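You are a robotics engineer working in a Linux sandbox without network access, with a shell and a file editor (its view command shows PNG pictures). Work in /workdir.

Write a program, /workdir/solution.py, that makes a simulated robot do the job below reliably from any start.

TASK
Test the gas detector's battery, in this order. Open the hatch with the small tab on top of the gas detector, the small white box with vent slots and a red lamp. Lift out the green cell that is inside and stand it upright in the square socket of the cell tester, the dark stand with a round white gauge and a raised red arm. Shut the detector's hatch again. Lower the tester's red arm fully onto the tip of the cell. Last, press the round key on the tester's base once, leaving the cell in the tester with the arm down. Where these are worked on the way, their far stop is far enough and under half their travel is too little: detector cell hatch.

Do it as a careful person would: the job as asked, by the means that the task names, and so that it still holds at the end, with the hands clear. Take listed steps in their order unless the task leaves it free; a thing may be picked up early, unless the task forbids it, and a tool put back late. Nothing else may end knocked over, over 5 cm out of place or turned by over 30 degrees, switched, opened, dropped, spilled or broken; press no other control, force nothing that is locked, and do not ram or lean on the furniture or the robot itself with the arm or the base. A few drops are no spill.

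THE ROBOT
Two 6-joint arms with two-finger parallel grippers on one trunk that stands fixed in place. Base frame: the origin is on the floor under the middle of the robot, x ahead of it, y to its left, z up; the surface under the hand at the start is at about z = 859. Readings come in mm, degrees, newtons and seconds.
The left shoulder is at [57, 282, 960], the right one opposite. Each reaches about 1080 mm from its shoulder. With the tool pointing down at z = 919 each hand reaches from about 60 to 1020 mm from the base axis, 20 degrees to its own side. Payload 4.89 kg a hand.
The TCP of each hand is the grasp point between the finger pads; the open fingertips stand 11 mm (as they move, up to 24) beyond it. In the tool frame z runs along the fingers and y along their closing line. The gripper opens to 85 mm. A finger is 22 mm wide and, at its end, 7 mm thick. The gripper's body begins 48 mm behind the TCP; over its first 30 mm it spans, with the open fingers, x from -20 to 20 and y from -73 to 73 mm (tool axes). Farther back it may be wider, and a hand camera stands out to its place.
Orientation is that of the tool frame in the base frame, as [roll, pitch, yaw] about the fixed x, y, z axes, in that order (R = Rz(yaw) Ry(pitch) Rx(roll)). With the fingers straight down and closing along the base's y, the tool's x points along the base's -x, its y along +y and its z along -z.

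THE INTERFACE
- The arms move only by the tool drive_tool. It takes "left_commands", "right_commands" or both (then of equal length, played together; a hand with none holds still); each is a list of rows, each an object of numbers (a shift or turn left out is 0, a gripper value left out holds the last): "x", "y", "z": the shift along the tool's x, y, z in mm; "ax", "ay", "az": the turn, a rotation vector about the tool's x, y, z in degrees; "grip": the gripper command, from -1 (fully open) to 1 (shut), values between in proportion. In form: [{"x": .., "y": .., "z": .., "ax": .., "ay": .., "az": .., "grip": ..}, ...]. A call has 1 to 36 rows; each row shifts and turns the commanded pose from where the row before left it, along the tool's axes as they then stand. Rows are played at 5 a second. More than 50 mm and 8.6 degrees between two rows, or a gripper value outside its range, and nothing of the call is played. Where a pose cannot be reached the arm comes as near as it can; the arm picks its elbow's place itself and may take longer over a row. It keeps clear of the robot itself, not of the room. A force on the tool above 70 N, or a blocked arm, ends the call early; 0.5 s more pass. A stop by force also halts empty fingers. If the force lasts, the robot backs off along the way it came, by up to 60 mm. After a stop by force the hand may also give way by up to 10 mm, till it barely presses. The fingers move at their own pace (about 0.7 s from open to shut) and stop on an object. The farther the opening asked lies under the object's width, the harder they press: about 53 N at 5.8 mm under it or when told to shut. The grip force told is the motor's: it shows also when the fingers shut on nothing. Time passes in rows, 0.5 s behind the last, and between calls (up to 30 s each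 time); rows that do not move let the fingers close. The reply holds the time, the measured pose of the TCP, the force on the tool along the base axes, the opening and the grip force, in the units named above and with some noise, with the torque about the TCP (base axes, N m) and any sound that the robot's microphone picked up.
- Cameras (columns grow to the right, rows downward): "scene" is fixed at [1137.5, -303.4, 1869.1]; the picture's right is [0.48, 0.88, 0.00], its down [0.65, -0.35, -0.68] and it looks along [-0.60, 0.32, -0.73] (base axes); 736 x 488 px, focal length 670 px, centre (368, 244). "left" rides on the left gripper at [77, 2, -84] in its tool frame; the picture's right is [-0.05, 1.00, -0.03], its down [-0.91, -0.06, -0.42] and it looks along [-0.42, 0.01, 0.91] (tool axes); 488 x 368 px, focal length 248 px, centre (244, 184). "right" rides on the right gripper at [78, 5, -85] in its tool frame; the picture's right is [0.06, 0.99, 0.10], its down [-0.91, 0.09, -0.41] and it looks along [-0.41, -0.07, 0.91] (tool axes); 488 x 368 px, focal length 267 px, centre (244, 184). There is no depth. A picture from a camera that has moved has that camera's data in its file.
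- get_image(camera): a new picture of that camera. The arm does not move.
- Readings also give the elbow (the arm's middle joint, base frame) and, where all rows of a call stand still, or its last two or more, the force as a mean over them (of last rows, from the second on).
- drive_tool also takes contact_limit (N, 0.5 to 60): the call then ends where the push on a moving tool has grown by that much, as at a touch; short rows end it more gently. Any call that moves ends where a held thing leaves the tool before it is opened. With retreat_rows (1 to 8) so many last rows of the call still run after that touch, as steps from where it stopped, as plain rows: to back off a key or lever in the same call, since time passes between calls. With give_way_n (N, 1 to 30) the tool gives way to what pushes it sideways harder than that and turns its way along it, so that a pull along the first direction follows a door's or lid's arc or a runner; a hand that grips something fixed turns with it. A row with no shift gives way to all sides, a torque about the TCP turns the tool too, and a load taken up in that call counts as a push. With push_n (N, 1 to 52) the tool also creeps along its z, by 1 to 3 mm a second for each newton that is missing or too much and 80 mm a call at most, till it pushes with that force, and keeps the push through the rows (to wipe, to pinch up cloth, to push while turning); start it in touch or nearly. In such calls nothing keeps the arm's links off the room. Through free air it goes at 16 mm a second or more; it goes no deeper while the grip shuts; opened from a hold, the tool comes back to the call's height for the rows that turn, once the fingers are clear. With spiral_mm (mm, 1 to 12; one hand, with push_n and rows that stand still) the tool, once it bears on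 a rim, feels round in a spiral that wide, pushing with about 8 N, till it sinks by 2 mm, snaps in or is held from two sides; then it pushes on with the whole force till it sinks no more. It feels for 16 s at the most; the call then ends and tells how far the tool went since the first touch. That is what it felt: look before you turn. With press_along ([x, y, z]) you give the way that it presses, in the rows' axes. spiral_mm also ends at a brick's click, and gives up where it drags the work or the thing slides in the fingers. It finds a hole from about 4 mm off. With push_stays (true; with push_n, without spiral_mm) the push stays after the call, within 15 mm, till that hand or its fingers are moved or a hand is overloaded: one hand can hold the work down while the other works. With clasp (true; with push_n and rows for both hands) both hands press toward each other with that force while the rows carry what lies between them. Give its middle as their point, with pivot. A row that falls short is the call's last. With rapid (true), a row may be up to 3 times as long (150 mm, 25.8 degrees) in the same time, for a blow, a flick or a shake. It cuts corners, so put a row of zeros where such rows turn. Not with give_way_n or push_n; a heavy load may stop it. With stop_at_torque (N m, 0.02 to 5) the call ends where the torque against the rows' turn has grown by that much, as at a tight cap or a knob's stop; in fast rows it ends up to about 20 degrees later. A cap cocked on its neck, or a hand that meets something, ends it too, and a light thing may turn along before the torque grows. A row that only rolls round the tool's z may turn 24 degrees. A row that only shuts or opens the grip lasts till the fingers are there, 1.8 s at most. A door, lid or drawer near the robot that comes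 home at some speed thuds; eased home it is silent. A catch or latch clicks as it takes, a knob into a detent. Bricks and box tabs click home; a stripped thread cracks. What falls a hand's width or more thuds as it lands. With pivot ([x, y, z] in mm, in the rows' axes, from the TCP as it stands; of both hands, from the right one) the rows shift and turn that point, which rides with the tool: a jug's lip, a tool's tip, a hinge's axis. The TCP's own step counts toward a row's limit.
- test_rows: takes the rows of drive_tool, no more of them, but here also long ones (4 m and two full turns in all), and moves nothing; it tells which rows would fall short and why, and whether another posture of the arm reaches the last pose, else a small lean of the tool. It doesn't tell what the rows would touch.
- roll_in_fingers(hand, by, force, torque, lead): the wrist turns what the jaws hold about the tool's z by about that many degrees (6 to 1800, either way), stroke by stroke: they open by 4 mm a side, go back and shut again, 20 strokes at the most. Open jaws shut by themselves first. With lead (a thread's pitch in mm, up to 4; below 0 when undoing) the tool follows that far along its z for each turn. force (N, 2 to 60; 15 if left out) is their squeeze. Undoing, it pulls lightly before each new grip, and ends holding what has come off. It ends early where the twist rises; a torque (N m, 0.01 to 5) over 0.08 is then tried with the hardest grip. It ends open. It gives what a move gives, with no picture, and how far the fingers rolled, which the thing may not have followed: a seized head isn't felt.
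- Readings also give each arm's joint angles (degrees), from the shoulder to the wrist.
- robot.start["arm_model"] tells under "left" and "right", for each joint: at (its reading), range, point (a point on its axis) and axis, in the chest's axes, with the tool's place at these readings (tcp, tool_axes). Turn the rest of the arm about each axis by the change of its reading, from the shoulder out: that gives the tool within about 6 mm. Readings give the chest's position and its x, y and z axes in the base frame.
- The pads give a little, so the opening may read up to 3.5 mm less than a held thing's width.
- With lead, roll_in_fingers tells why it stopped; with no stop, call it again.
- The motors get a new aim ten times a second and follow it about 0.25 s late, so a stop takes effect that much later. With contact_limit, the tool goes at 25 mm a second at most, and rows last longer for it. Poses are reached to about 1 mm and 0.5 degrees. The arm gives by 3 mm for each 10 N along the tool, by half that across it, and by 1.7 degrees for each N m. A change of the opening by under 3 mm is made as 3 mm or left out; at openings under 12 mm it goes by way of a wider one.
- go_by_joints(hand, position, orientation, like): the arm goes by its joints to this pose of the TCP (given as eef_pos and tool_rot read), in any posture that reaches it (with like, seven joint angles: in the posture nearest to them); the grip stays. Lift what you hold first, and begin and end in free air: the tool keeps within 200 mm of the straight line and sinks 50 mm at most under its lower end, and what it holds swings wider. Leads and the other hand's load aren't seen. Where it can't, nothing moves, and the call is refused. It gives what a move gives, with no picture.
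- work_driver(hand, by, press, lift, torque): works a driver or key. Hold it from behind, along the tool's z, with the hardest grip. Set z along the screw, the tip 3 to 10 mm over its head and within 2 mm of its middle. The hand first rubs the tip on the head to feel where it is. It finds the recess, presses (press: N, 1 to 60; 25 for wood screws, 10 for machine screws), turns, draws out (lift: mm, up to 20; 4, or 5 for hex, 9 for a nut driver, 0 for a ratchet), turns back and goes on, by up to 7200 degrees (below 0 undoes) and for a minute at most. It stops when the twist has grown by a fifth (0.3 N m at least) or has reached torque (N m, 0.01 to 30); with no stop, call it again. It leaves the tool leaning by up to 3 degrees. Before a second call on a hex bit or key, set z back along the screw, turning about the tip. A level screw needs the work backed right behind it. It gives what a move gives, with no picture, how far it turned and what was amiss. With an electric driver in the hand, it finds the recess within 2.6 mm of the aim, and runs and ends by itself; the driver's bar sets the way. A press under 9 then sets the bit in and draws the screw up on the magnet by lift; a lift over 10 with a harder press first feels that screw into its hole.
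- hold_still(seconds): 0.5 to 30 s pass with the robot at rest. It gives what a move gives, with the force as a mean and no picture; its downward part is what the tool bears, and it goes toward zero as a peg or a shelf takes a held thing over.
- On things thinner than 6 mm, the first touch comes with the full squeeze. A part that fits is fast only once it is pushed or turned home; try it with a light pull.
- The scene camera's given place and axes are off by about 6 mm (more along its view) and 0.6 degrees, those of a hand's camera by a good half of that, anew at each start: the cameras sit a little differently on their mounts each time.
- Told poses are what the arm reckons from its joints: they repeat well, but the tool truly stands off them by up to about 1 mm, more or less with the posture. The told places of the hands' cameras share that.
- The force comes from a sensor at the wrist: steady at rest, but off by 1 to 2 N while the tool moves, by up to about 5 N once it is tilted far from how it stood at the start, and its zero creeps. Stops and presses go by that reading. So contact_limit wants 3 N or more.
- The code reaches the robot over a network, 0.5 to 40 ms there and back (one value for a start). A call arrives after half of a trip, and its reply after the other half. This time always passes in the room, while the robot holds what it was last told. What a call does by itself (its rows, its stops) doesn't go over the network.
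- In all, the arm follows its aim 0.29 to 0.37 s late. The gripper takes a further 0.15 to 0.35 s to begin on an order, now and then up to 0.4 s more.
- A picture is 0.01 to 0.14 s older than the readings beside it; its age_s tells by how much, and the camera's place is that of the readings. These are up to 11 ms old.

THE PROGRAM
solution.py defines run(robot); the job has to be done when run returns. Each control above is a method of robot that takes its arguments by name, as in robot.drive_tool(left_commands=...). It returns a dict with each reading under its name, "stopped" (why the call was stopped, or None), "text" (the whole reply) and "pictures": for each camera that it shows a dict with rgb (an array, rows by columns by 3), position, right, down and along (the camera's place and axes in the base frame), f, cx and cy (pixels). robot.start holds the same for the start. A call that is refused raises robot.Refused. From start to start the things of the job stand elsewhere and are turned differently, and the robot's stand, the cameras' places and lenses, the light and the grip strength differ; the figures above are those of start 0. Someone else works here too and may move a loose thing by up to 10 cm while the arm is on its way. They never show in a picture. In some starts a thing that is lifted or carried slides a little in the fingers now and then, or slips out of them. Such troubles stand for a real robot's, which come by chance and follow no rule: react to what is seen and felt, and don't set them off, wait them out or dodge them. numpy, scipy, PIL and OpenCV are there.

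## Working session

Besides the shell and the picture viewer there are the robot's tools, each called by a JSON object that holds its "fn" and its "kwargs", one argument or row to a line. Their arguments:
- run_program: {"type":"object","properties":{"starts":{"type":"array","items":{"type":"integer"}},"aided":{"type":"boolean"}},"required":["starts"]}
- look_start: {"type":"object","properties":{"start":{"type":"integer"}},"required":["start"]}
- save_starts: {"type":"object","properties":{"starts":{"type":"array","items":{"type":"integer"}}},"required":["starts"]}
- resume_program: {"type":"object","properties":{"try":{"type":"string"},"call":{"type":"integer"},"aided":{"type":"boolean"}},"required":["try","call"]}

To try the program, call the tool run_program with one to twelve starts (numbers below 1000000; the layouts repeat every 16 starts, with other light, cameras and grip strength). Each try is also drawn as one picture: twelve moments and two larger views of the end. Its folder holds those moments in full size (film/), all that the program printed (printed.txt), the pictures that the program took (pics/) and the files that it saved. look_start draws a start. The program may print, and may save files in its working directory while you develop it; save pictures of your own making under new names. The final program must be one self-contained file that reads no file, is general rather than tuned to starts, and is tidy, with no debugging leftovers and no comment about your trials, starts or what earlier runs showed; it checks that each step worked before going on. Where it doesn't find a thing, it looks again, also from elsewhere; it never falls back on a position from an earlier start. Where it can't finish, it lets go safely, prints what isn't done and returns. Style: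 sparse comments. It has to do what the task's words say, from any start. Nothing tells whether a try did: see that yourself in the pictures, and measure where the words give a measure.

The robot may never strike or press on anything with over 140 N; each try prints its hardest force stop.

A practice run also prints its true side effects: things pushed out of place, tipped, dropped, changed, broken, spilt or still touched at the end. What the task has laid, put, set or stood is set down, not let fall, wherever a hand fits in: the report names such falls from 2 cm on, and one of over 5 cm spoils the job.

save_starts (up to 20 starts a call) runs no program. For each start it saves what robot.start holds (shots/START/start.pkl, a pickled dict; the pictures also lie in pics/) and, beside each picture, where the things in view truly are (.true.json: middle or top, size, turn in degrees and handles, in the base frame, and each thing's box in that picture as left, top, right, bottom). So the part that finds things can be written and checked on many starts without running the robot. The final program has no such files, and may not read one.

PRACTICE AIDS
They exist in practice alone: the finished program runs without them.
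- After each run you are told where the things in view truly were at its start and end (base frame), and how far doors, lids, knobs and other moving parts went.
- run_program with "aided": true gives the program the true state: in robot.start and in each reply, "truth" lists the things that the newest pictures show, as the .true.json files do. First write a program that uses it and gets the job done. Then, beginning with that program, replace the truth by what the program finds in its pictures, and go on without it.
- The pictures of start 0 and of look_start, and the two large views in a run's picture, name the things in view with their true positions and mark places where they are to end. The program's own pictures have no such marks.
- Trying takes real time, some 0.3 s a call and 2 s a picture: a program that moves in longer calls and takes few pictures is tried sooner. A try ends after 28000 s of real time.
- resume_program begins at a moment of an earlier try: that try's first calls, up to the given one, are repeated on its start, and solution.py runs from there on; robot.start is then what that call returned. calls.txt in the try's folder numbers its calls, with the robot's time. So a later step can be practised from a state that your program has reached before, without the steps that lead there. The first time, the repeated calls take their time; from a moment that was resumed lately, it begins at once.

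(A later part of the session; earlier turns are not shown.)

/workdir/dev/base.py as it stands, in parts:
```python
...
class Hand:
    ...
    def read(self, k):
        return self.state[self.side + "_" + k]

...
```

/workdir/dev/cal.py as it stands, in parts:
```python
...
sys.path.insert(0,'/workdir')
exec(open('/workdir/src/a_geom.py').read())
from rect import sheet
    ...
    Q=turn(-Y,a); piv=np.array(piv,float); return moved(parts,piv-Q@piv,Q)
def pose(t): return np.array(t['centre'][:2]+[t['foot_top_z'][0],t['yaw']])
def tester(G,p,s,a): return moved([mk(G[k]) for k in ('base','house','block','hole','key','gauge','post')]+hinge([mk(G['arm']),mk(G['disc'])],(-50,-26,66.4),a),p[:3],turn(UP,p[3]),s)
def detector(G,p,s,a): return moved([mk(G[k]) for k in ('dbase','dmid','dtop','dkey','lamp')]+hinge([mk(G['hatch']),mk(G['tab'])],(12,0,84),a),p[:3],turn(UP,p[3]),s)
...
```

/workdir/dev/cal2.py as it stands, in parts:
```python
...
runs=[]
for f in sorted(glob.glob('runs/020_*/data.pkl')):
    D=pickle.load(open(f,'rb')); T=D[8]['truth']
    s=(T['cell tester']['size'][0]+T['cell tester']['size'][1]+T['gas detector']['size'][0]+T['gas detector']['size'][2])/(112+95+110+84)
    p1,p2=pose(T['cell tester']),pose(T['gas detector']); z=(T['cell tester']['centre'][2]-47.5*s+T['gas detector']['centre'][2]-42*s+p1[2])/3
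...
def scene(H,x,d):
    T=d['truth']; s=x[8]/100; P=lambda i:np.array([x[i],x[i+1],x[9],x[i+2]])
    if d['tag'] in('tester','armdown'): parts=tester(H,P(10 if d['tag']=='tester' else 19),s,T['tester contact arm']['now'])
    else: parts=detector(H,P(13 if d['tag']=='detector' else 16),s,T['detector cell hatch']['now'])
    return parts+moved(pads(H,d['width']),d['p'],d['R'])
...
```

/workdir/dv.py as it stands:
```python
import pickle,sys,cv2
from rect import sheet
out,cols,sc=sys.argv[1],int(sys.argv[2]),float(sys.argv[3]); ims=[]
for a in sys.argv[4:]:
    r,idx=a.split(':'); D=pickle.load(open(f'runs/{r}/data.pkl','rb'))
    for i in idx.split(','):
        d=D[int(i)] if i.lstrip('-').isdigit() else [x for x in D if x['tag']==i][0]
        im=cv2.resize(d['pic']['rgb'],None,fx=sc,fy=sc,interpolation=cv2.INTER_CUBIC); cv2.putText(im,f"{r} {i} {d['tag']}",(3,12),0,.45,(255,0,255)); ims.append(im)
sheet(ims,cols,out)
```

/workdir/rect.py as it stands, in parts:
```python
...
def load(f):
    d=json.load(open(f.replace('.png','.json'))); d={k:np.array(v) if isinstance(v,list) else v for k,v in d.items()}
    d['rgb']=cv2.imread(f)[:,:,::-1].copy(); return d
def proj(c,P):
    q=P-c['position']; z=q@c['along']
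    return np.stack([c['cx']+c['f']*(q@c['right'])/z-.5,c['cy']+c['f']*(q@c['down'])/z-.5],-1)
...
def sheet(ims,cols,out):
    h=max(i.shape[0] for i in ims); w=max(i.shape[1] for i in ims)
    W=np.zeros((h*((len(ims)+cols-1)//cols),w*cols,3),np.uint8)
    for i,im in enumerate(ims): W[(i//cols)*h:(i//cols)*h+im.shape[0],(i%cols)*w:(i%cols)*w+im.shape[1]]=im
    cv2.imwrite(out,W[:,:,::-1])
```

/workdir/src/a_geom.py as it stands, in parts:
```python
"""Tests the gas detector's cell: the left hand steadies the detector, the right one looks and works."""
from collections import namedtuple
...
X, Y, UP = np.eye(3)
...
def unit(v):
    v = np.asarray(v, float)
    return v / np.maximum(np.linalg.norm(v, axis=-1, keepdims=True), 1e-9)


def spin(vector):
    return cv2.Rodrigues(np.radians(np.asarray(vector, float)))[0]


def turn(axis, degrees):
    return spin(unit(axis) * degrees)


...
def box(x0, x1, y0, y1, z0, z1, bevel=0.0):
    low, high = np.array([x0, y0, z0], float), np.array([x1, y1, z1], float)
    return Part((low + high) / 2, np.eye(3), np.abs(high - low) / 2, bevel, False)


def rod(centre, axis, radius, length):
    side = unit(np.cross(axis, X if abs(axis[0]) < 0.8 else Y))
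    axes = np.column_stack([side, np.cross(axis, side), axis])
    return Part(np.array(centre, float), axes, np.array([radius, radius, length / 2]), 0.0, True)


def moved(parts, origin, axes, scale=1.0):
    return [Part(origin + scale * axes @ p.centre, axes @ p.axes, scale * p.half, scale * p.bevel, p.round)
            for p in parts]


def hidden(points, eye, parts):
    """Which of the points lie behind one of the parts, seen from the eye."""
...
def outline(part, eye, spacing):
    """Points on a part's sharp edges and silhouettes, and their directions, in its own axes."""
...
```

View /workdir/pics/a.png

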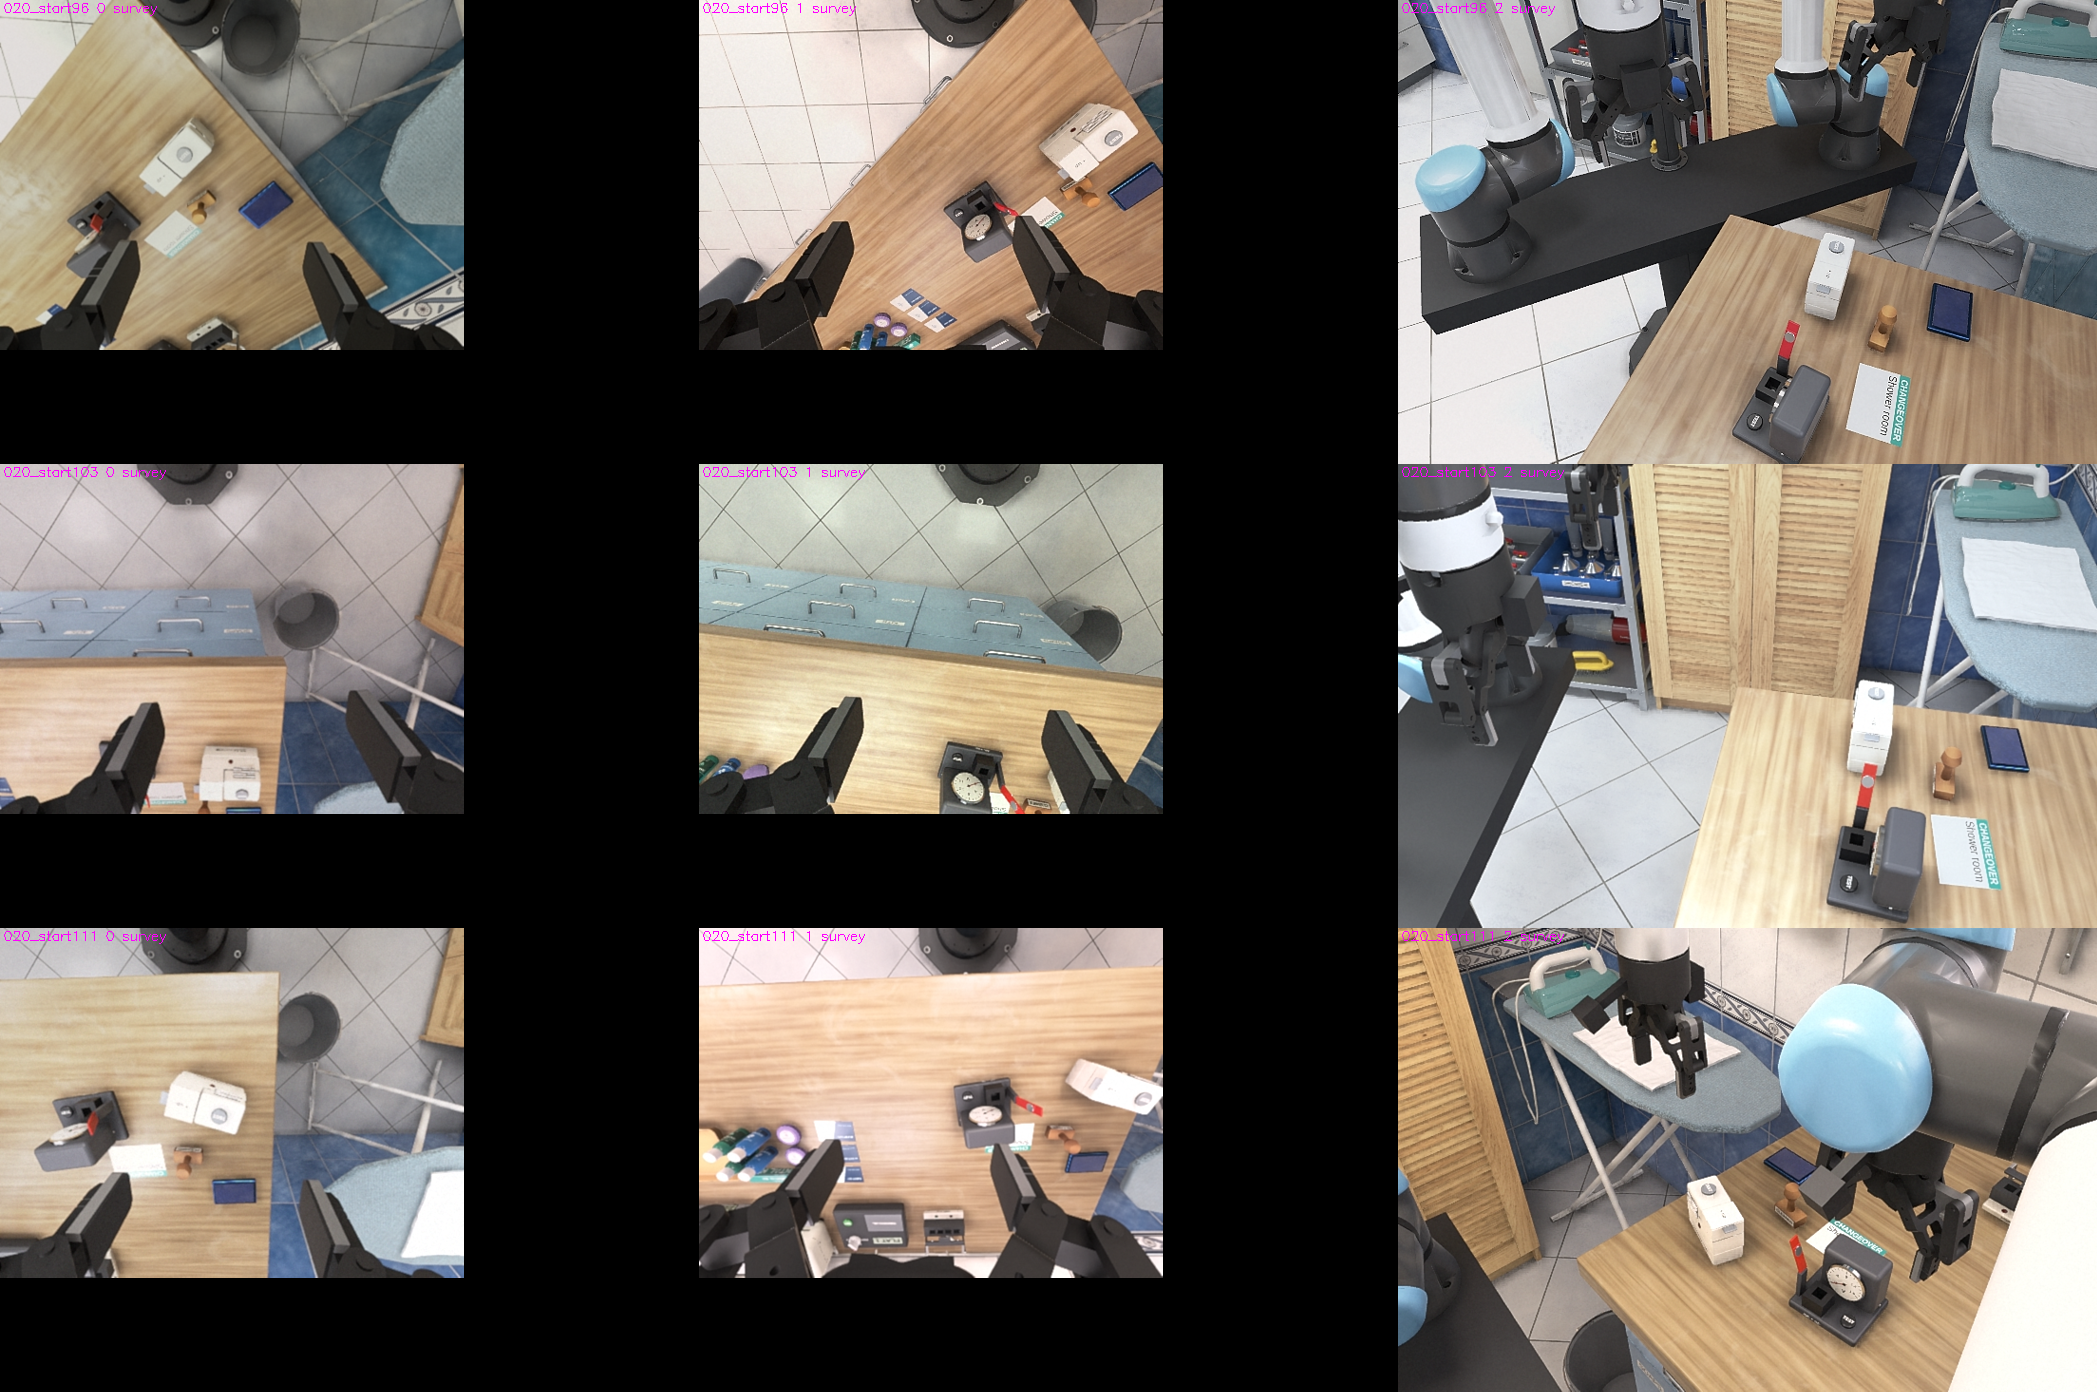

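View /workdir/pics/b.png

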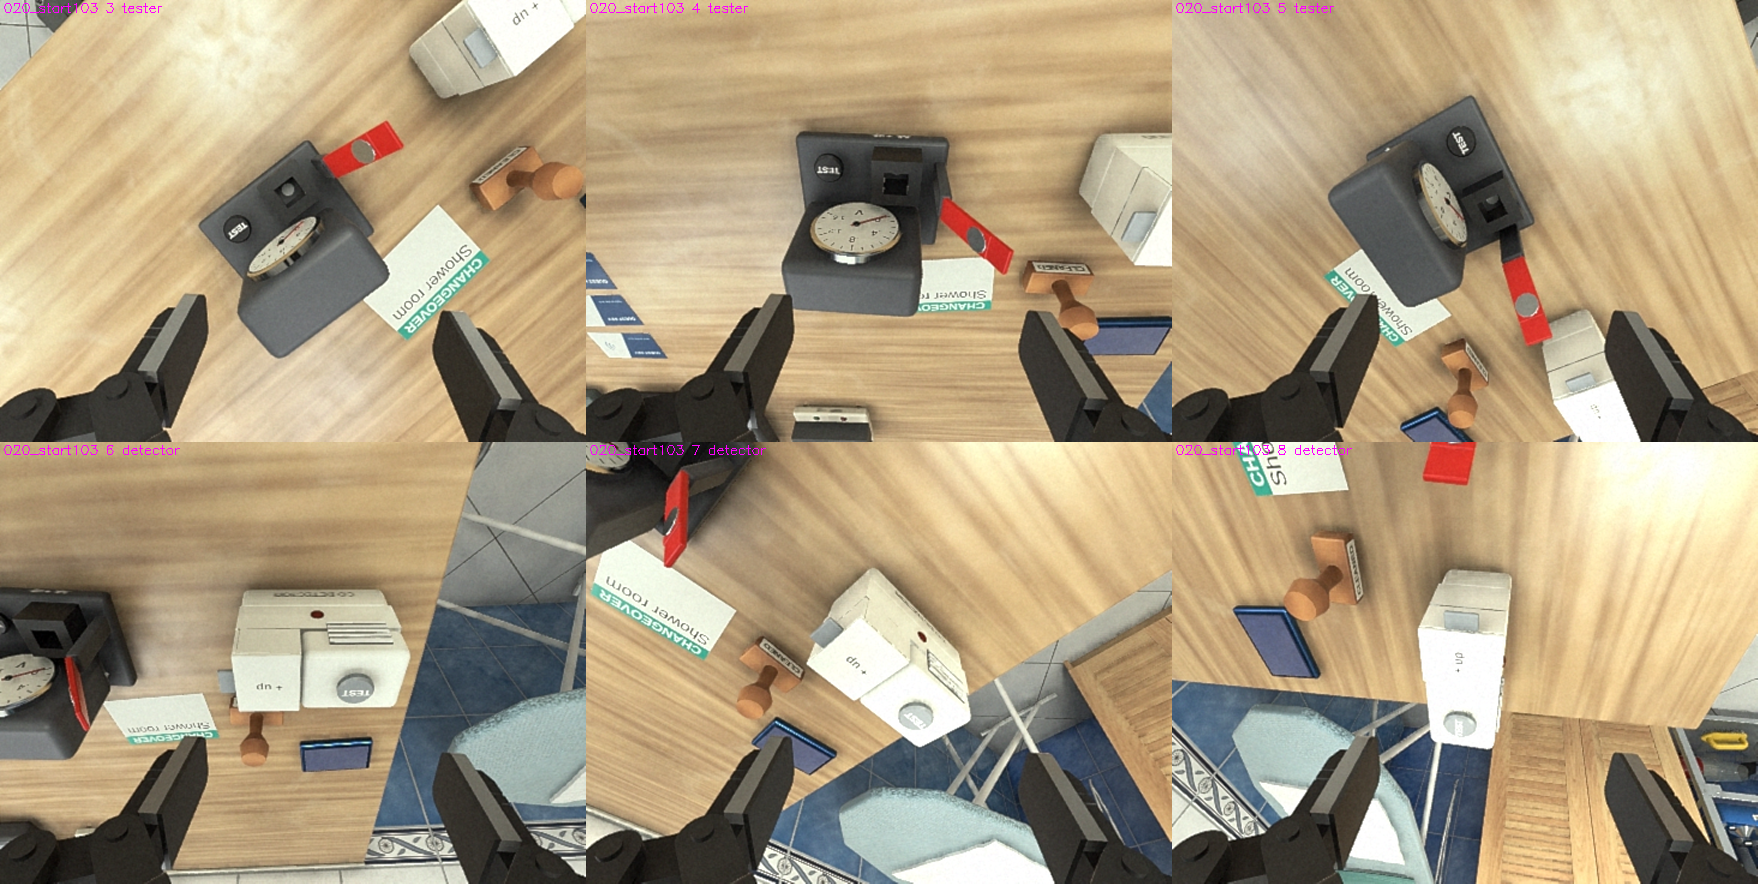

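```bash
cd /workdir && python dv.py pics/a.png 4 1.0 020_start109:9,11,12,13,14,15,16,17,18,19,20,22,23,25,33,37
```

```text
(no output)
```

View /workdir/pics/a.png

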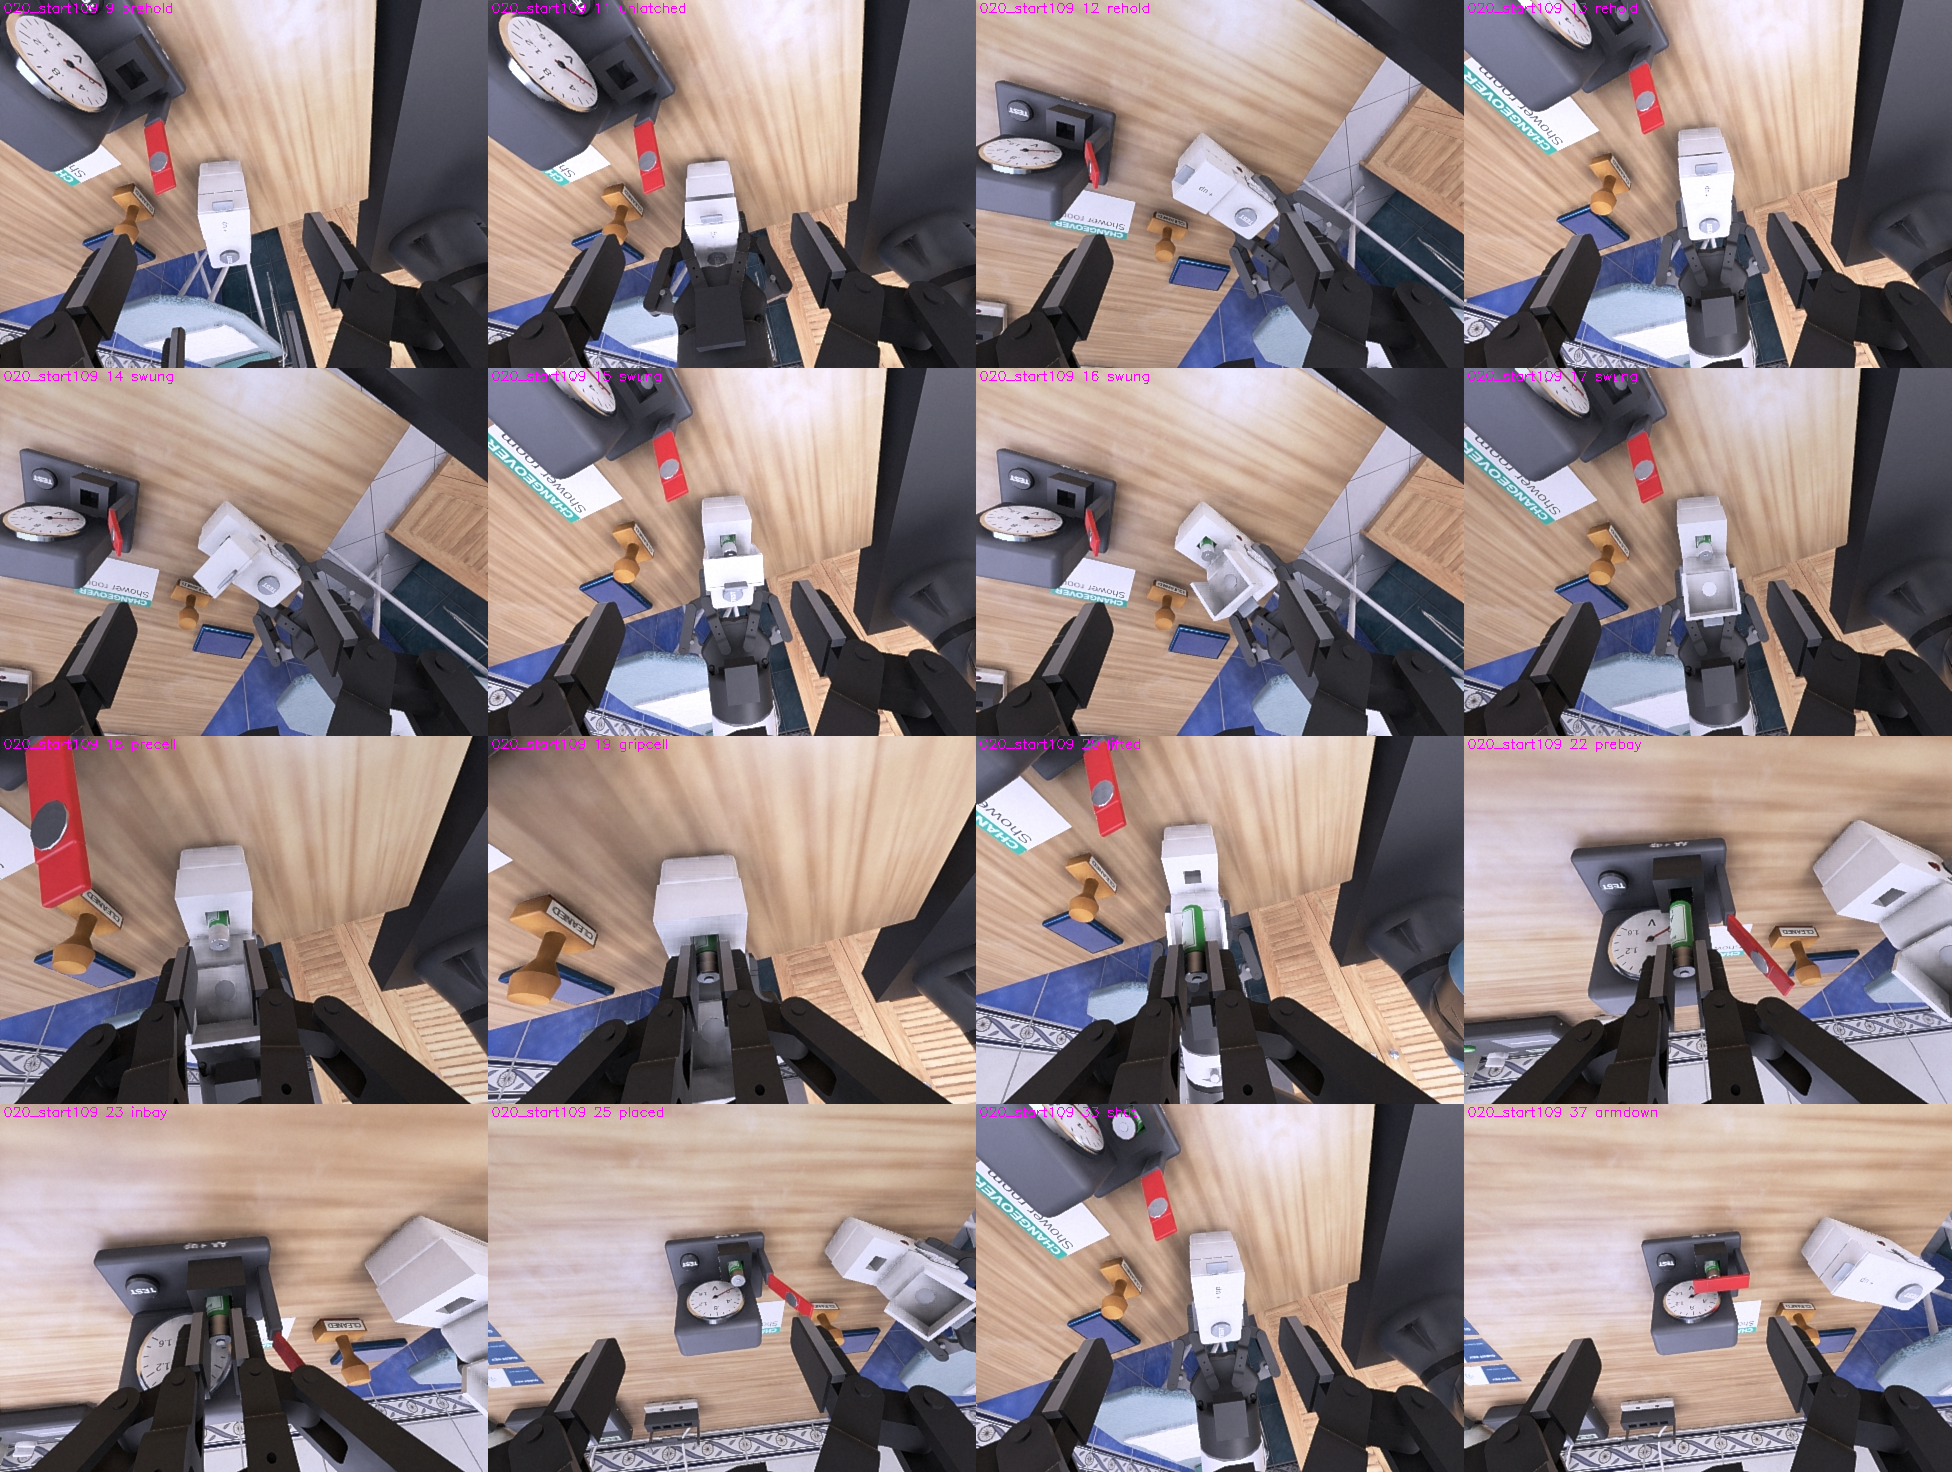

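```bash
cd /workdir && cat > src/b_sight.py <<'E'


# ---------------------------------------------------------------- shapes

HATCH_HINGE, CELL_SEAT = np.array([12, 0, 84.0]), np.array([30, 0, 30.0])
ARM_HINGE, SOCKET, KEY = np.array([-50, -26, 66.4]), np.array([-19, -26, 14.0]), np.array([31, -26, 20.5])
CELL_LENGTH, CELL_WIDTH = 50.5, 14.2

DETECTOR = [box(-54.4, 54.9, -24.8, 24.8, 1, 30, 4.3), box(-54.4, 55.4, -25.1, 25.1, 28, 56.6),
            box(-54.6, 13.3, -25.1, 25.1, 53.8, 84.6, 6), rod((-22, 0, 86), UP, 12.5, 3),
            rod((0, -25.3, 41.2), Y, 4.8, 1)]
HATCH = [box(13, 55, -25, 25, 56.3, 84), box(55, 65, -10, 10, 78, 82)]
TESTER = [box(-55.3, 55.6, -47.2, 46.9, 0.5, 14.4, 3.7), box(-38.2, 50.6, 2.7, 46.7, 14, 94.6, 7.6),
          box(-35.7, -2, -42.8, -8.8, 14, 39), box(-27, -11, -34, -18, 38.9, 39.1),
          box(-52.7, -46.4, -33, -18, 14, 67.4), rod((31, -26, 19), UP, 11, 3), rod((6, -3.1, 58), Y, 28, 2)]
ARM = [box(-52.4, 3.1, -33.3, -17.3, 65, 67), rod((-19, -25.5, 64.4), UP, 7.4, 1)]


def fingertip(width):
    """How far the fingertips stand beyond the TCP at this opening."""
    return np.sqrt(57.5 ** 2 - (width / 2 - 5.6) ** 2) - 33


def gripper(width):
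    half, tip = width / 2, fingertip(width)
    parts = [box(-20, 20, -40, 40, -80, -48), rod((0, 0, -180), UP, 42, 220), box(62, 120, -25, 25, -135, -75)]
    for side in (1, -1):
        parts += [box(-14, 14, side * (half - 1), side * (half + 8), tip - 38, tip),
                  box(-15, 15, side * half, side * (half + 18), tip - 50, tip - 20),
                  box(-20, 20, side * 5, side * (half + 32), tip - 95, tip - 40)]
    return parts


def pads(width):
    half, tip = width / 2, fingertip(width)
    return [box(-x, x - 1.3, side * (half + 0.8), side * (half + 5.9), tip - a, tip - b)
            for side in (1, -1) for x, a, b in ((12.9, 37.3, 3.5), (8.8, 3.5, 0))]


# ---------------------------------------------------------------- pictures

class View:
    """A picture. `blind` are the parts that block it, `mount` is the camera's error in the `tool` axes."""

    def __init__(self, picture, blind, tool=np.eye(3), mount=np.zeros(6)):
        self.rgb = cv2.GaussianBlur(np.asarray(picture["rgb"], np.float32), (0, 0), 0.6)
        self.told_eye = np.array(picture["position"], float)
        self.told_axes = np.column_stack([picture["right"], picture["down"], picture["along"]])
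        self.focal, self.middle = picture["f"], np.array([picture["cx"], picture["cy"]]) - 0.5
        self.size = np.array(self.rgb.shape[1::-1])
        self.blind, self.tool, self.mount, self.maps = blind, tool, mount, {}

    @property
    def eye(self):
        return self.told_eye + self.tool @ self.mount[:3]

    @property
    def axes(self):
        return spin(self.tool @ self.mount[3:]) @ self.told_axes

    def project(self, points):
        local = (points - self.eye) @ self.axes
        return self.middle + self.focal * local[..., :2] / np.maximum(local[..., 2:], 1e-3)

    def ray(self, pixel):
        return unit(self.axes @ np.append((pixel - self.middle) / self.focal, 1))

    def holds(self, pixels):
        return ((pixels > 3) & (pixels < self.size - 4)).all(-1)

    def shows(self, points, parts=()):
        return self.holds(self.project(points)) & ~hidden(points, self.eye, [*self.blind, *parts])

    def index(self, pixels):
        pixels = np.clip(pixels + 0.5, 0, self.size - 1).astype(int)
        return pixels[..., 1], pixels[..., 0]

    def edges(self, parts, spacing):
        """The visible edge points of the parts, their normals in the picture and the part each lies on."""
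        eye = self.eye
        lines = [outline(part, eye, spacing) for part in parts]
        points = np.concatenate([part.centre + line[0] @ part.axes.T for part, line in zip(parts, lines)])
        ways = np.concatenate([line[1] @ part.axes.T for part, line in zip(parts, lines)])
        owners = np.repeat(np.arange(len(parts)), [len(line[0]) for line in lines])
        keep = self.shows(points, parts) & (np.abs((unit(points - eye) * ways).sum(1)) < 0.94)
        normals = unit(self.project(points + ways) - self.project(points))[:, ::-1] * [1, -1]
        return points[keep], normals[keep], owners[keep]

    def edge_strength(self, pixels, normals, slack):
        """From 0 to 1: is there an edge with this normal within about `slack` pixels?"""
        if slack not in self.maps:
            image = cv2.GaussianBlur(np.sqrt(self.rgb + 20), (0, 0), 0.5)
            dx, dy = (cv2.Sobel(image, -1, *order) / 8 for order in ((1, 0), (0, 1)))
            a, b = (dx * dx - dy * dy).sum(2), 2 * (dx * dy).sum(2)
            power, angle = np.hypot(a, b), np.arctan2(b, a) / 2
            layers = []
            for k in range(12):
                layer = (power / (power + 0.1) * np.cos(angle - k * np.pi / 12) ** 12).astype(np.float32)
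                layer = cv2.GaussianBlur(cv2.dilate(layer, np.ones((2 * slack - 1,) * 2)), (0, 0), 0.5 * slack)
                layers.append(layer - cv2.blur(layer, (12 * slack + 1,) * 2) / 2)
            self.maps[slack] = np.stack(layers, -1)
        layer = np.rint(np.arctan2(normals[:, 1], normals[:, 0]) * 12 / np.pi).astype(int) % 12
        return self.maps[slack][(*self.index(pixels), layer)] * self.holds(pixels)

    def nearest_edge(self, pixels, normals, radius):
        """The distance along each normal to the likeliest edge, and how clear that edge is."""
        steps = np.arange(-radius - 1, radius + 1.1, 0.5)
        across = pixels[:, None] + steps[:, None] * normals[:, None]
        along = normals[:, None, ::-1] * [1, -1]
        profile = np.mean([cv2.remap(self.rgb, (across + shift * along).astype(np.float32), None, cv2.INTER_CUBIC,
                                     borderMode=cv2.BORDER_REPLICATE) for shift in (-1.5, 0, 1.5)], 0)
        slope = np.linalg.norm(profile[:, 2:] - profile[:, :-2], axis=2)
        a, b, c, steps = slope[:, :-2], slope[:, 1:-1], slope[:, 2:], steps[2:-2]
        merit = ((b >= a) & (b > c)) * b / (b + 25) * np.exp(-(steps / radius) ** 2)
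        best = np.arange(len(pixels)), merit.argmax(1)
        a, b, c = a[best], b[best], c[best]
        offsets = steps[best[1]] + np.clip(0.25 * (a - c) / np.minimum(a - 2 * b + c, -1e-6), -0.3, 0.3)
        return offsets, b * b / (b * b + 225) * (merit[best] > 0)

    def blobs(self, mask, least):
        """The pixels of each patch of the mask, the largest first."""
        count, labels, stats, _ = cv2.connectedComponentsWithStats(mask.astype(np.uint8))
        order = sorted(range(1, count), key=lambda i: -stats[i, 4])[:12]
        return [np.argwhere(labels == i)[:, ::-1] for i in order if stats[i, 4] >= least]


def is_red(rgb):
    red, green, blue = np.moveaxis(rgb, -1, 0)
    return (red > 1.9 * green + 10) & (red > 1.6 * blue) & (green - blue < 0.2 * (red - blue))


def is_green(rgb):
    red, green, blue = np.moveaxis(rgb, -1, 0)
    return (green > 1.25 * red + 6) & (green > 1.15 * blue + 4)


def is_dark(rgb):
    return rgb.max(-1) < 150


def is_white(rgb):
    return (rgb.min(-1) > 0.7 * rgb.max(-1)) & (rgb.max(-1) > 110)


# ---------------------------------------------------------------- things

class Thing:
    """A body with a hinged flap. `pose` is x, y, yaw and the flap's angle; `bench` is height and scale."""

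    def __init__(self, name, body, flap, hinge, tone, spots, bench, pose):
        self.name, self.body, self.flap, self.hinge = name, body, flap, hinge
        self.tone, self.spots, self.bench, self.pose = tone, np.array(spots, float), bench, pose

    @property
    def scale(self):
        return self.bench[1]

    @property
    def angle(self):
        return self.pose[3]

    @property
    def axes(self):
        return turn(UP, self.pose[2])

    def at(self, local, angle=0):
        """Where a point of the body is, or one of the flap when that stands at `angle`."""
        local = self.hinge + (np.asarray(local) - self.hinge) @ turn(-Y, angle).T
        return np.append(self.pose[:2], self.bench[0]) + self.scale * local @ self.axes.T

    def parts(self):
        return (moved(self.body, self.at((0, 0, 0)), self.axes, self.scale)
                + moved(self.flap, self.at((0, 0, 0), self.angle), self.axes @ turn(-Y, self.angle), self.scale))

    def match(self, views, slack=1, shifts=np.zeros((1, 3)), spacing=5, first_part=0):
        """How well the thing's edges, under each of the shifts, agree with the pictures."""
        parts, total, count = self.parts(), np.zeros(len(shifts)), 100 / spacing
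        for view in views:
            points, normals, owners = view.edges(parts, spacing)
            keep = owners >= first_part
            total += view.edge_strength(view.project(points[keep] + shifts[:, None]), normals[keep], slack).sum(1)
            count += keep.sum()
        return total / count

    def guesses(self, views, middle, reach):
        """The likeliest poses within `reach` of `middle`."""
        def grid(half, step):
            line = np.arange(-(half // step), half // step + 1) * step
            return np.array([(x, y, 0) for x in line for y in line], float)

        found, near = [], grid(30, 5)
        for yaw in range(0, 360, 8):
            for tile in grid(reach + 32, 65)[:, :2] + middle[:2]:
                self.pose[:3] = *tile, yaw
                pixels = [view.project(self.at(self.spots) + near[:, None]) for view in views]
                seen = sum(view.holds(p).sum(1) for view, p in zip(views, pixels))
                right = sum((self.tone(view.rgb[view.index(p)]) & view.holds(p)).sum(1)
                            for view, p in zip(views, pixels))
                share = right / (seen + 2)
                found.append((share.max(), self.pose.copy(), share))
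        poses = []
        for _, pose, share in sorted(found, key=lambda f: -f[0])[:150]:
            self.pose[:] = pose
            merit = self.match(views, 3, near, 12) * share
            poses.append((merit.max(), pose + np.append(near[merit.argmax()], 0)))
        best = []
        for _, pose in sorted(poses, key=lambda p: -p[0]):
            if all(np.abs(pose - other).max() > 12 for other in best):
                best.append(pose)
        return best[:5]

    def scan_flap(self, views, angles):
        merits = []
        for self.pose[3] in angles:
            merits.append(self.match(views, spacing=3)[0])
        self.pose[3] = angles[int(np.argmax(merits))]


class Bench:
    """What is known of the camera's mount, the bench and the two things on it."""

    def __init__(self):
        self.state = np.zeros(16)
        self.state[[7, 11]] = 1, 116
        self.mount, self.level = self.state[:6], self.state[6:8]
        self.tester = Thing("cell tester", TESTER, ARM, ARM_HINGE, is_dark,
                            [(x, y, 14) for x in (-48, 48) for y in (-40, 40)]
                            + [(x, y, 92) for x in (-28, 40) for y in (15, 35)] + [(-19, -36, 30), (10, -40, 14)],
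                            self.level, self.state[8:12])
        self.detector = Thing("gas detector", DETECTOR, HATCH, HATCH_HINGE, is_white,
                              [(x, y, z) for x in (-46, 0, 46) for y in (-17, 17) for z in (10, 76)],
                              self.level, self.state[12:])

    def fit(self, sights, radii, mount=False, level=False):
        """Pulls the edges of each (thing, view) onto those of the picture."""
        spread = np.r_[np.multiply(mount, [4, 4, 4, 0.4, 0.4, 0.4]), np.multiply(level, [20, 0.06]), [20] * 8]
        before = self.state.copy()
        before[:6] = 0
        for radius in radii:
            rows, misses = [np.eye(16)], [(before - self.state) / np.where(spread, spread, np.inf)]
            for thing, view in sights:
                points, normals, owners = view.edges(thing.parts(), 3)
                if len(points) == 0:
                    continue
                offsets, clear = view.nearest_edge(view.project(points), normals, radius)
                weights = np.sqrt(clear / (1 + (3.5 * offsets / radius) ** 2)) / max(radius, 2)
                local = (points - view.eye) @ view.axes
                slope = np.column_stack([normals, -(normals * local[:, :2]).sum(1) / local[:, 2]])
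                slope = (slope * view.focal / local[:, 2:]) @ view.axes.T
                foot, first = thing.at((0, 0, 0)), 8 if thing is self.tester else 12

                def about(centre):
                    return np.radians(np.cross(points - centre, slope))

                change = np.zeros((len(points), 16))
                change[:, :3], change[:, 3:6] = -slope @ view.tool, -about(view.eye) @ view.tool
                change[:, 6], change[:, 7] = slope[:, 2], (slope * (points - foot)).sum(1) / thing.scale
                change[:, first:first + 2], change[:, first + 2] = slope[:, :2], about(foot)[:, 2]
                change[:, first + 3] = about(thing.at(thing.hinge)) @ -thing.axes[:, 1] * (owners >= len(thing.body))
                rows.append(change * spread * weights[:, None])
                misses.append(offsets * weights)
            self.state += spread * np.linalg.lstsq(np.concatenate(rows), np.concatenate(misses), rcond=None)[0]

    def search(self, thing, views, middle, reach, level=False):
        """Finds the thing within `reach` of `middle`, turned any way; tells how well it matches."""
        start, results = self.state.copy(), []
        for pose in thing.guesses(views, middle, reach):
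            self.state[:], thing.pose[:] = start, pose
            self.fit([(thing, view) for view in views], (6, 5, 4, 3, 3, 2), level=level)
            results.append((thing.match(views, 2)[0], self.state.copy()))
        merit, self.state[:] = max(results, key=lambda result: result[0])
        self.results = results
        return merit


def red_places(views):
    """Places where the rays to red patches meet, those seen by the most views first."""
    rays = [(i, view.eye, view.ray(blob.mean(0)), np.sqrt(len(blob)) / view.focal)
            for i, view in enumerate(views)
            for blob in view.blobs(cv2.morphologyEx(is_red(view.rgb).astype(np.uint8), cv2.MORPH_CLOSE,
                                                    np.ones((9, 9))), 12)]
    places = []
    for a, (i, eye, way, size) in enumerate(rays):
        for j, other_eye, other_way, other_size in rays[:a]:
            if i == j or abs(way @ other_way) > 0.98:
                continue
            far, other_far = np.linalg.lstsq(np.column_stack([way, -other_way]), other_eye - eye, rcond=None)[0]
            if not (8 < far * size < 45 and 8 < other_far * other_size < 45):
                continue
            place = (eye + far * way + other_eye + other_far * other_way) / 2
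            hits = [ray for ray in rays if np.linalg.norm(np.cross(place - ray[1], ray[2])) < 16]
            if len({ray[0] for ray in hits}) > 1:
                flat = [np.eye(3) - np.outer(ray[2], ray[2]) for ray in hits]
                place = np.linalg.lstsq(sum(flat), sum(f @ ray[1] for f, ray in zip(flat, hits)), rcond=None)[0]
                places.append((len({ray[0] for ray in hits}), place))
    best = []
    for _, place in sorted(places, key=lambda p: -p[0]):
        if all(np.linalg.norm(place - other) > 25 for other in best):
            best.append(place)
    return best
E
cat > dev/off.py <<'E'
import pickle,glob,time,sys
sys.path.insert(0,'/workdir')
exec(open('/workdir/src/a_geom.py').read()+open('/workdir/src/b_sight.py').read())
from rect import sheet
np.set_printoptions(precision=1,suppress=True,linewidth=220)
LOC=pickle.load(open('/workdir/dev/G.pkl','rb'))[1]
def mkview(d,b):
    H=d.get('hands') or ({d['cam']:(d['p'],d['R'],d['width'])} if d['cam']!='scene' else {})
    blind=[q for p,R,w in H.values() for q in moved(gripper(w),p,R)]
    return View(d['pic'],blind,d['R'],b.mount) if d['cam']=='right' else View(d['pic'],blind)
def truth(d,f=None,det=13,tes=10):
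    T=d['truth']; t,g=T['cell tester'],T['gas detector']
    x=np.r_[np.zeros(6),t['foot_top_z'][0],t['size'][0]/112,t['centre'][:2],t['yaw'],T['tester contact arm']['now'],g['centre'][:2],g['yaw'],T['detector cell hatch']['now']]
    if f in LOC:
        l=LOC[f]; x[:6]=l[:6]; x[6]=l[9]; x[7]=l[8]/100
        if tes: x[8:11]=l[tes:tes+3]
        if det: x[12:15]=l[det:det+3]
    return x
def err(b,x):
    e=b.state-x; e[7]*=100; e[[10,14]]=(e[[10,14]]+180)%360-180; return e
def draw(v,parts,k=2,blind=False):
    im=cv2.resize(v.rgb,None,fx=k,fy=k,interpolation=cv2.INTER_CUBIC).clip(0,255).astype(np.uint8)
    for u in (v.project(v.edges(parts,2.5)[0])+.5)*k-.5: cv2.circle(im,tuple((u*8).astype(int)),7,(255,0,255),-1,cv2.LINE_AA,3)
    if blind:
        for u in (v.project(v.edges(v.blind,1.5)[0])+.5)*k-.5: cv2.circle(im,tuple((u*8).astype(int)),7,(0,255,0),-1,cv2.LINE_AA,3)
    return im
FILES=sorted(glob.glob('runs/020_*/data.pkl'))
E
cat > dev/t1.py <<'E'
exec(open('/workdir/dev/off.py').read())
rng=np.random.default_rng(0); E=[]
for f in FILES:
    D=pickle.load(open(f,'rb')); b=Bench(); x=truth(D[8],f); V=[mkview(d,b) for d in D[3:9]]
    b.state[6:]=x[6:]+rng.normal(size=10)*[3,.02,3,3,2,3,3,3,2,0]; t=time.time()
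    S=[(b.tester,v) for v in V[:3]]+[(b.detector,v) for v in V[3:]]
    b.fit(S,(12,10,8,8,6,6,4,4,3,3),True,True)
    if 'ALL' in sys.argv: S=[(t_,v) for t_ in (b.tester,b.detector) for v in V]
    b.fit(S,(3,2,2,2,1.5,1.5),True,True)
    e=err(b,x); E.append(e); print(f[-12:-9],e,'%.2f %.2f %.1fs'%(b.tester.match(V[:3],2)[0],b.detector.match(V[3:],2)[0],time.time()-t))
print(np.mean(E,0),np.std(E,0),sep='\n')
sheet([draw(mkview(D[i],b),b.detector.parts()+b.tester.parts(),1.4,True) for i in (2,7,11,12,18,20)],3,'pics/a.png')
E
python dev/t1.py; python dev/t1.py ALL
```

```text
101 [ 0.9  2.  -2.8 -0.1 -0.   0.   0.4 -0.3  1.9  0.3 -1.1  1.1  3.9  2.8 -1.4  0. ] 0.00 0.00 1.1s
102 [-0.5  4.3  0.3  0.3 -0.1 -0.3 -1.9  0.1 -7.  -0.7 -2.5 -2.2 -1.6 -0.9  0.8  0. ] 0.00 0.00 1.1s
103 [-0.5  1.6  2.9  0.1 -0.2 -0.1 -0.4  2.7 -2.   1.1  1.8  0.3 -2.2 -2.8 -0.9  0. ] 0.00 0.00 1.1s
104 [-0.8  2.  -3.2  0.1 -0.1  0.4 -3.  -0.4 -0.5  1.6  0.4  1.1 -2.  -0.4  1.6  0. ] 0.00 0.00 1.0s
106 [ 5.4 -1.1 -3.7  0.1 -0.3  0.1 -3.8  3.   4.   2.3  0.5 -0.9  4.4  5.9  3.6  0. ] 0.00 0.00 1.1s
107 [-1.2  1.  -3.   0.  -0.   0.3  1.1 -2.4 -0.   2.  -2.6  1.2  1.3  2.1 -2.4  0. ] 0.00 0.00 1.0s
109 [-1.3 -1.2 -3.7  0.4 -0.4  0.1 -1.3 -2.3  5.2 -1.5  0.7 -0.8  4.8  4.   1.3  0. ] 0.00 0.00 1.0s
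110 [-0.7  1.  -1.  -0.2  0.1  0.1  0.2  1.4  3.  -1.9  3.6 -4.  -2.   2.8  0.1  0. ] 0.00 0.00 1.1s
111 [-3.  -1.4  0.7 -0.2 -0.1 -0.3  0.6 -1.3 -1.1 -3.3 -2.6  1.9  1.7  3.9 -1.5  0. ] 0.00 0.00 1.1s
t96 [-0.2  0.3 -0.6  0.   0.1 -0.4 -0.9  3.1 -1.3 -2.2  0.5  3.1  0.5 -1.8 -2.7  0. ] 0.00 0.00 1.1s
t97 [ 0.3 -0.2  1.5 -0.1 -0.1  0.   1.5  2.  -0.5 -3.2  1.7 -3.8 -2.1  1.9 -4.5  0. ] 0.00 0.00 1.1s
t98 [-4.3  2.   1.9  0.5 -0.  -0.4 -1.7  0.2 -0.2  0.6  1.4 -2.3  4.3  2.2  1.7  0. ] 0.00 0.00 1.1s
[-0.5  0.9 -0.9  0.1 -0.1 -0.  -0.8  0.5  0.1 -0.4  0.2 -0.4  0.9  1.6 -0.4  0. ]
[2.2 1.6 2.3 0.2 0.1 0.2 1.6 1.9 3.1 1.9 1.9 2.2 2.7 2.5 2.2 0. ]
101 [ 0.9  2.  -2.8 -0.1 -0.   0.   0.4 -0.3  1.9  0.3 -1.1  1.1  3.9  2.8 -1.4  0. ] 0.00 0.00 1.2s
102 [-0.5  4.3  0.3  0.3 -0.1 -0.3 -1.9  0.1 -7.  -0.7 -2.5 -2.2 -1.6 -0.9  0.8  0. ] 0.00 0.00 1.2s
103 [-0.5  1.6  2.9  0.1 -0.2 -0.1 -0.4  2.7 -2.   1.1  1.8  0.3 -2.2 -2.8 -0.9  0. ] 0.00 0.00 1.3s
104 [-0.8  2.  -3.2  0.1 -0.1  0.4 -3.  -0.4 -0.5  1.6  0.4  1.1 -2.  -0.4  1.6  0. ] 0.00 0.00 1.2s
106 [ 5.4 -1.1 -3.7  0.1 -0.3  0.1 -3.8  3.   4.   2.3  0.5 -0.9  4.4  5.9  3.6  0. ] 0.00 0.00 1.2s
107 [-1.2  1.  -3.   0.  -0.   0.3  1.1 -2.4 -0.   2.  -2.6  1.2  1.3  2.1 -2.4  0. ] 0.00 0.00 1.2s
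109 [-1.3 -1.2 -3.7  0.4 -0.4  0.1 -1.3 -2.3  5.2 -1.5  0.7 -0.8  4.8  4.   1.3  0. ] 0.00 0.00 1.2s
110 [-0.7  1.  -1.  -0.2  0.1  0.1  0.2  1.4  3.  -1.9  3.6 -4.  -2.   2.8  0.1  0. ] 0.00 0.00 1.2s
111 [-3.  -1.4  0.7 -0.2 -0.1 -0.3  0.6 -1.3 -1.1 -3.3 -2.6  1.9  1.7  3.9 -1.5  0. ] 0.00 0.00 1.2s
t96 [-0.2  0.3 -0.6  0.   0.1 -0.4 -0.9  3.1 -1.3 -2.2  0.5  3.1  0.5 -1.8 -2.7  0. ] 0.00 0.00 1.2s
t97 [ 0.3 -0.2  1.5 -0.1 -0.1  0.   1.5  2.  -0.5 -3.2  1.7 -3.8 -2.1  1.9 -4.5  0. ] 0.00 0.00 1.2s
t98 [-4.3  2.   1.9  0.5 -0.  -0.4 -1.7  0.2 -0.2  0.6  1.4 -2.3  4.3  2.2  1.7  0. ] 0.00 0.00 1.2s
[-0.5  0.9 -0.9  0.1 -0.1 -0.  -0.8  0.5  0.1 -0.4  0.2 -0.4  0.9  1.6 -0.4  0. ]
[2.2 1.6 2.3 0.2 0.1 0.2 1.6 1.9 3.1 1.9 1.9 2.2 2.7 2.5 2.2 0. ]
```

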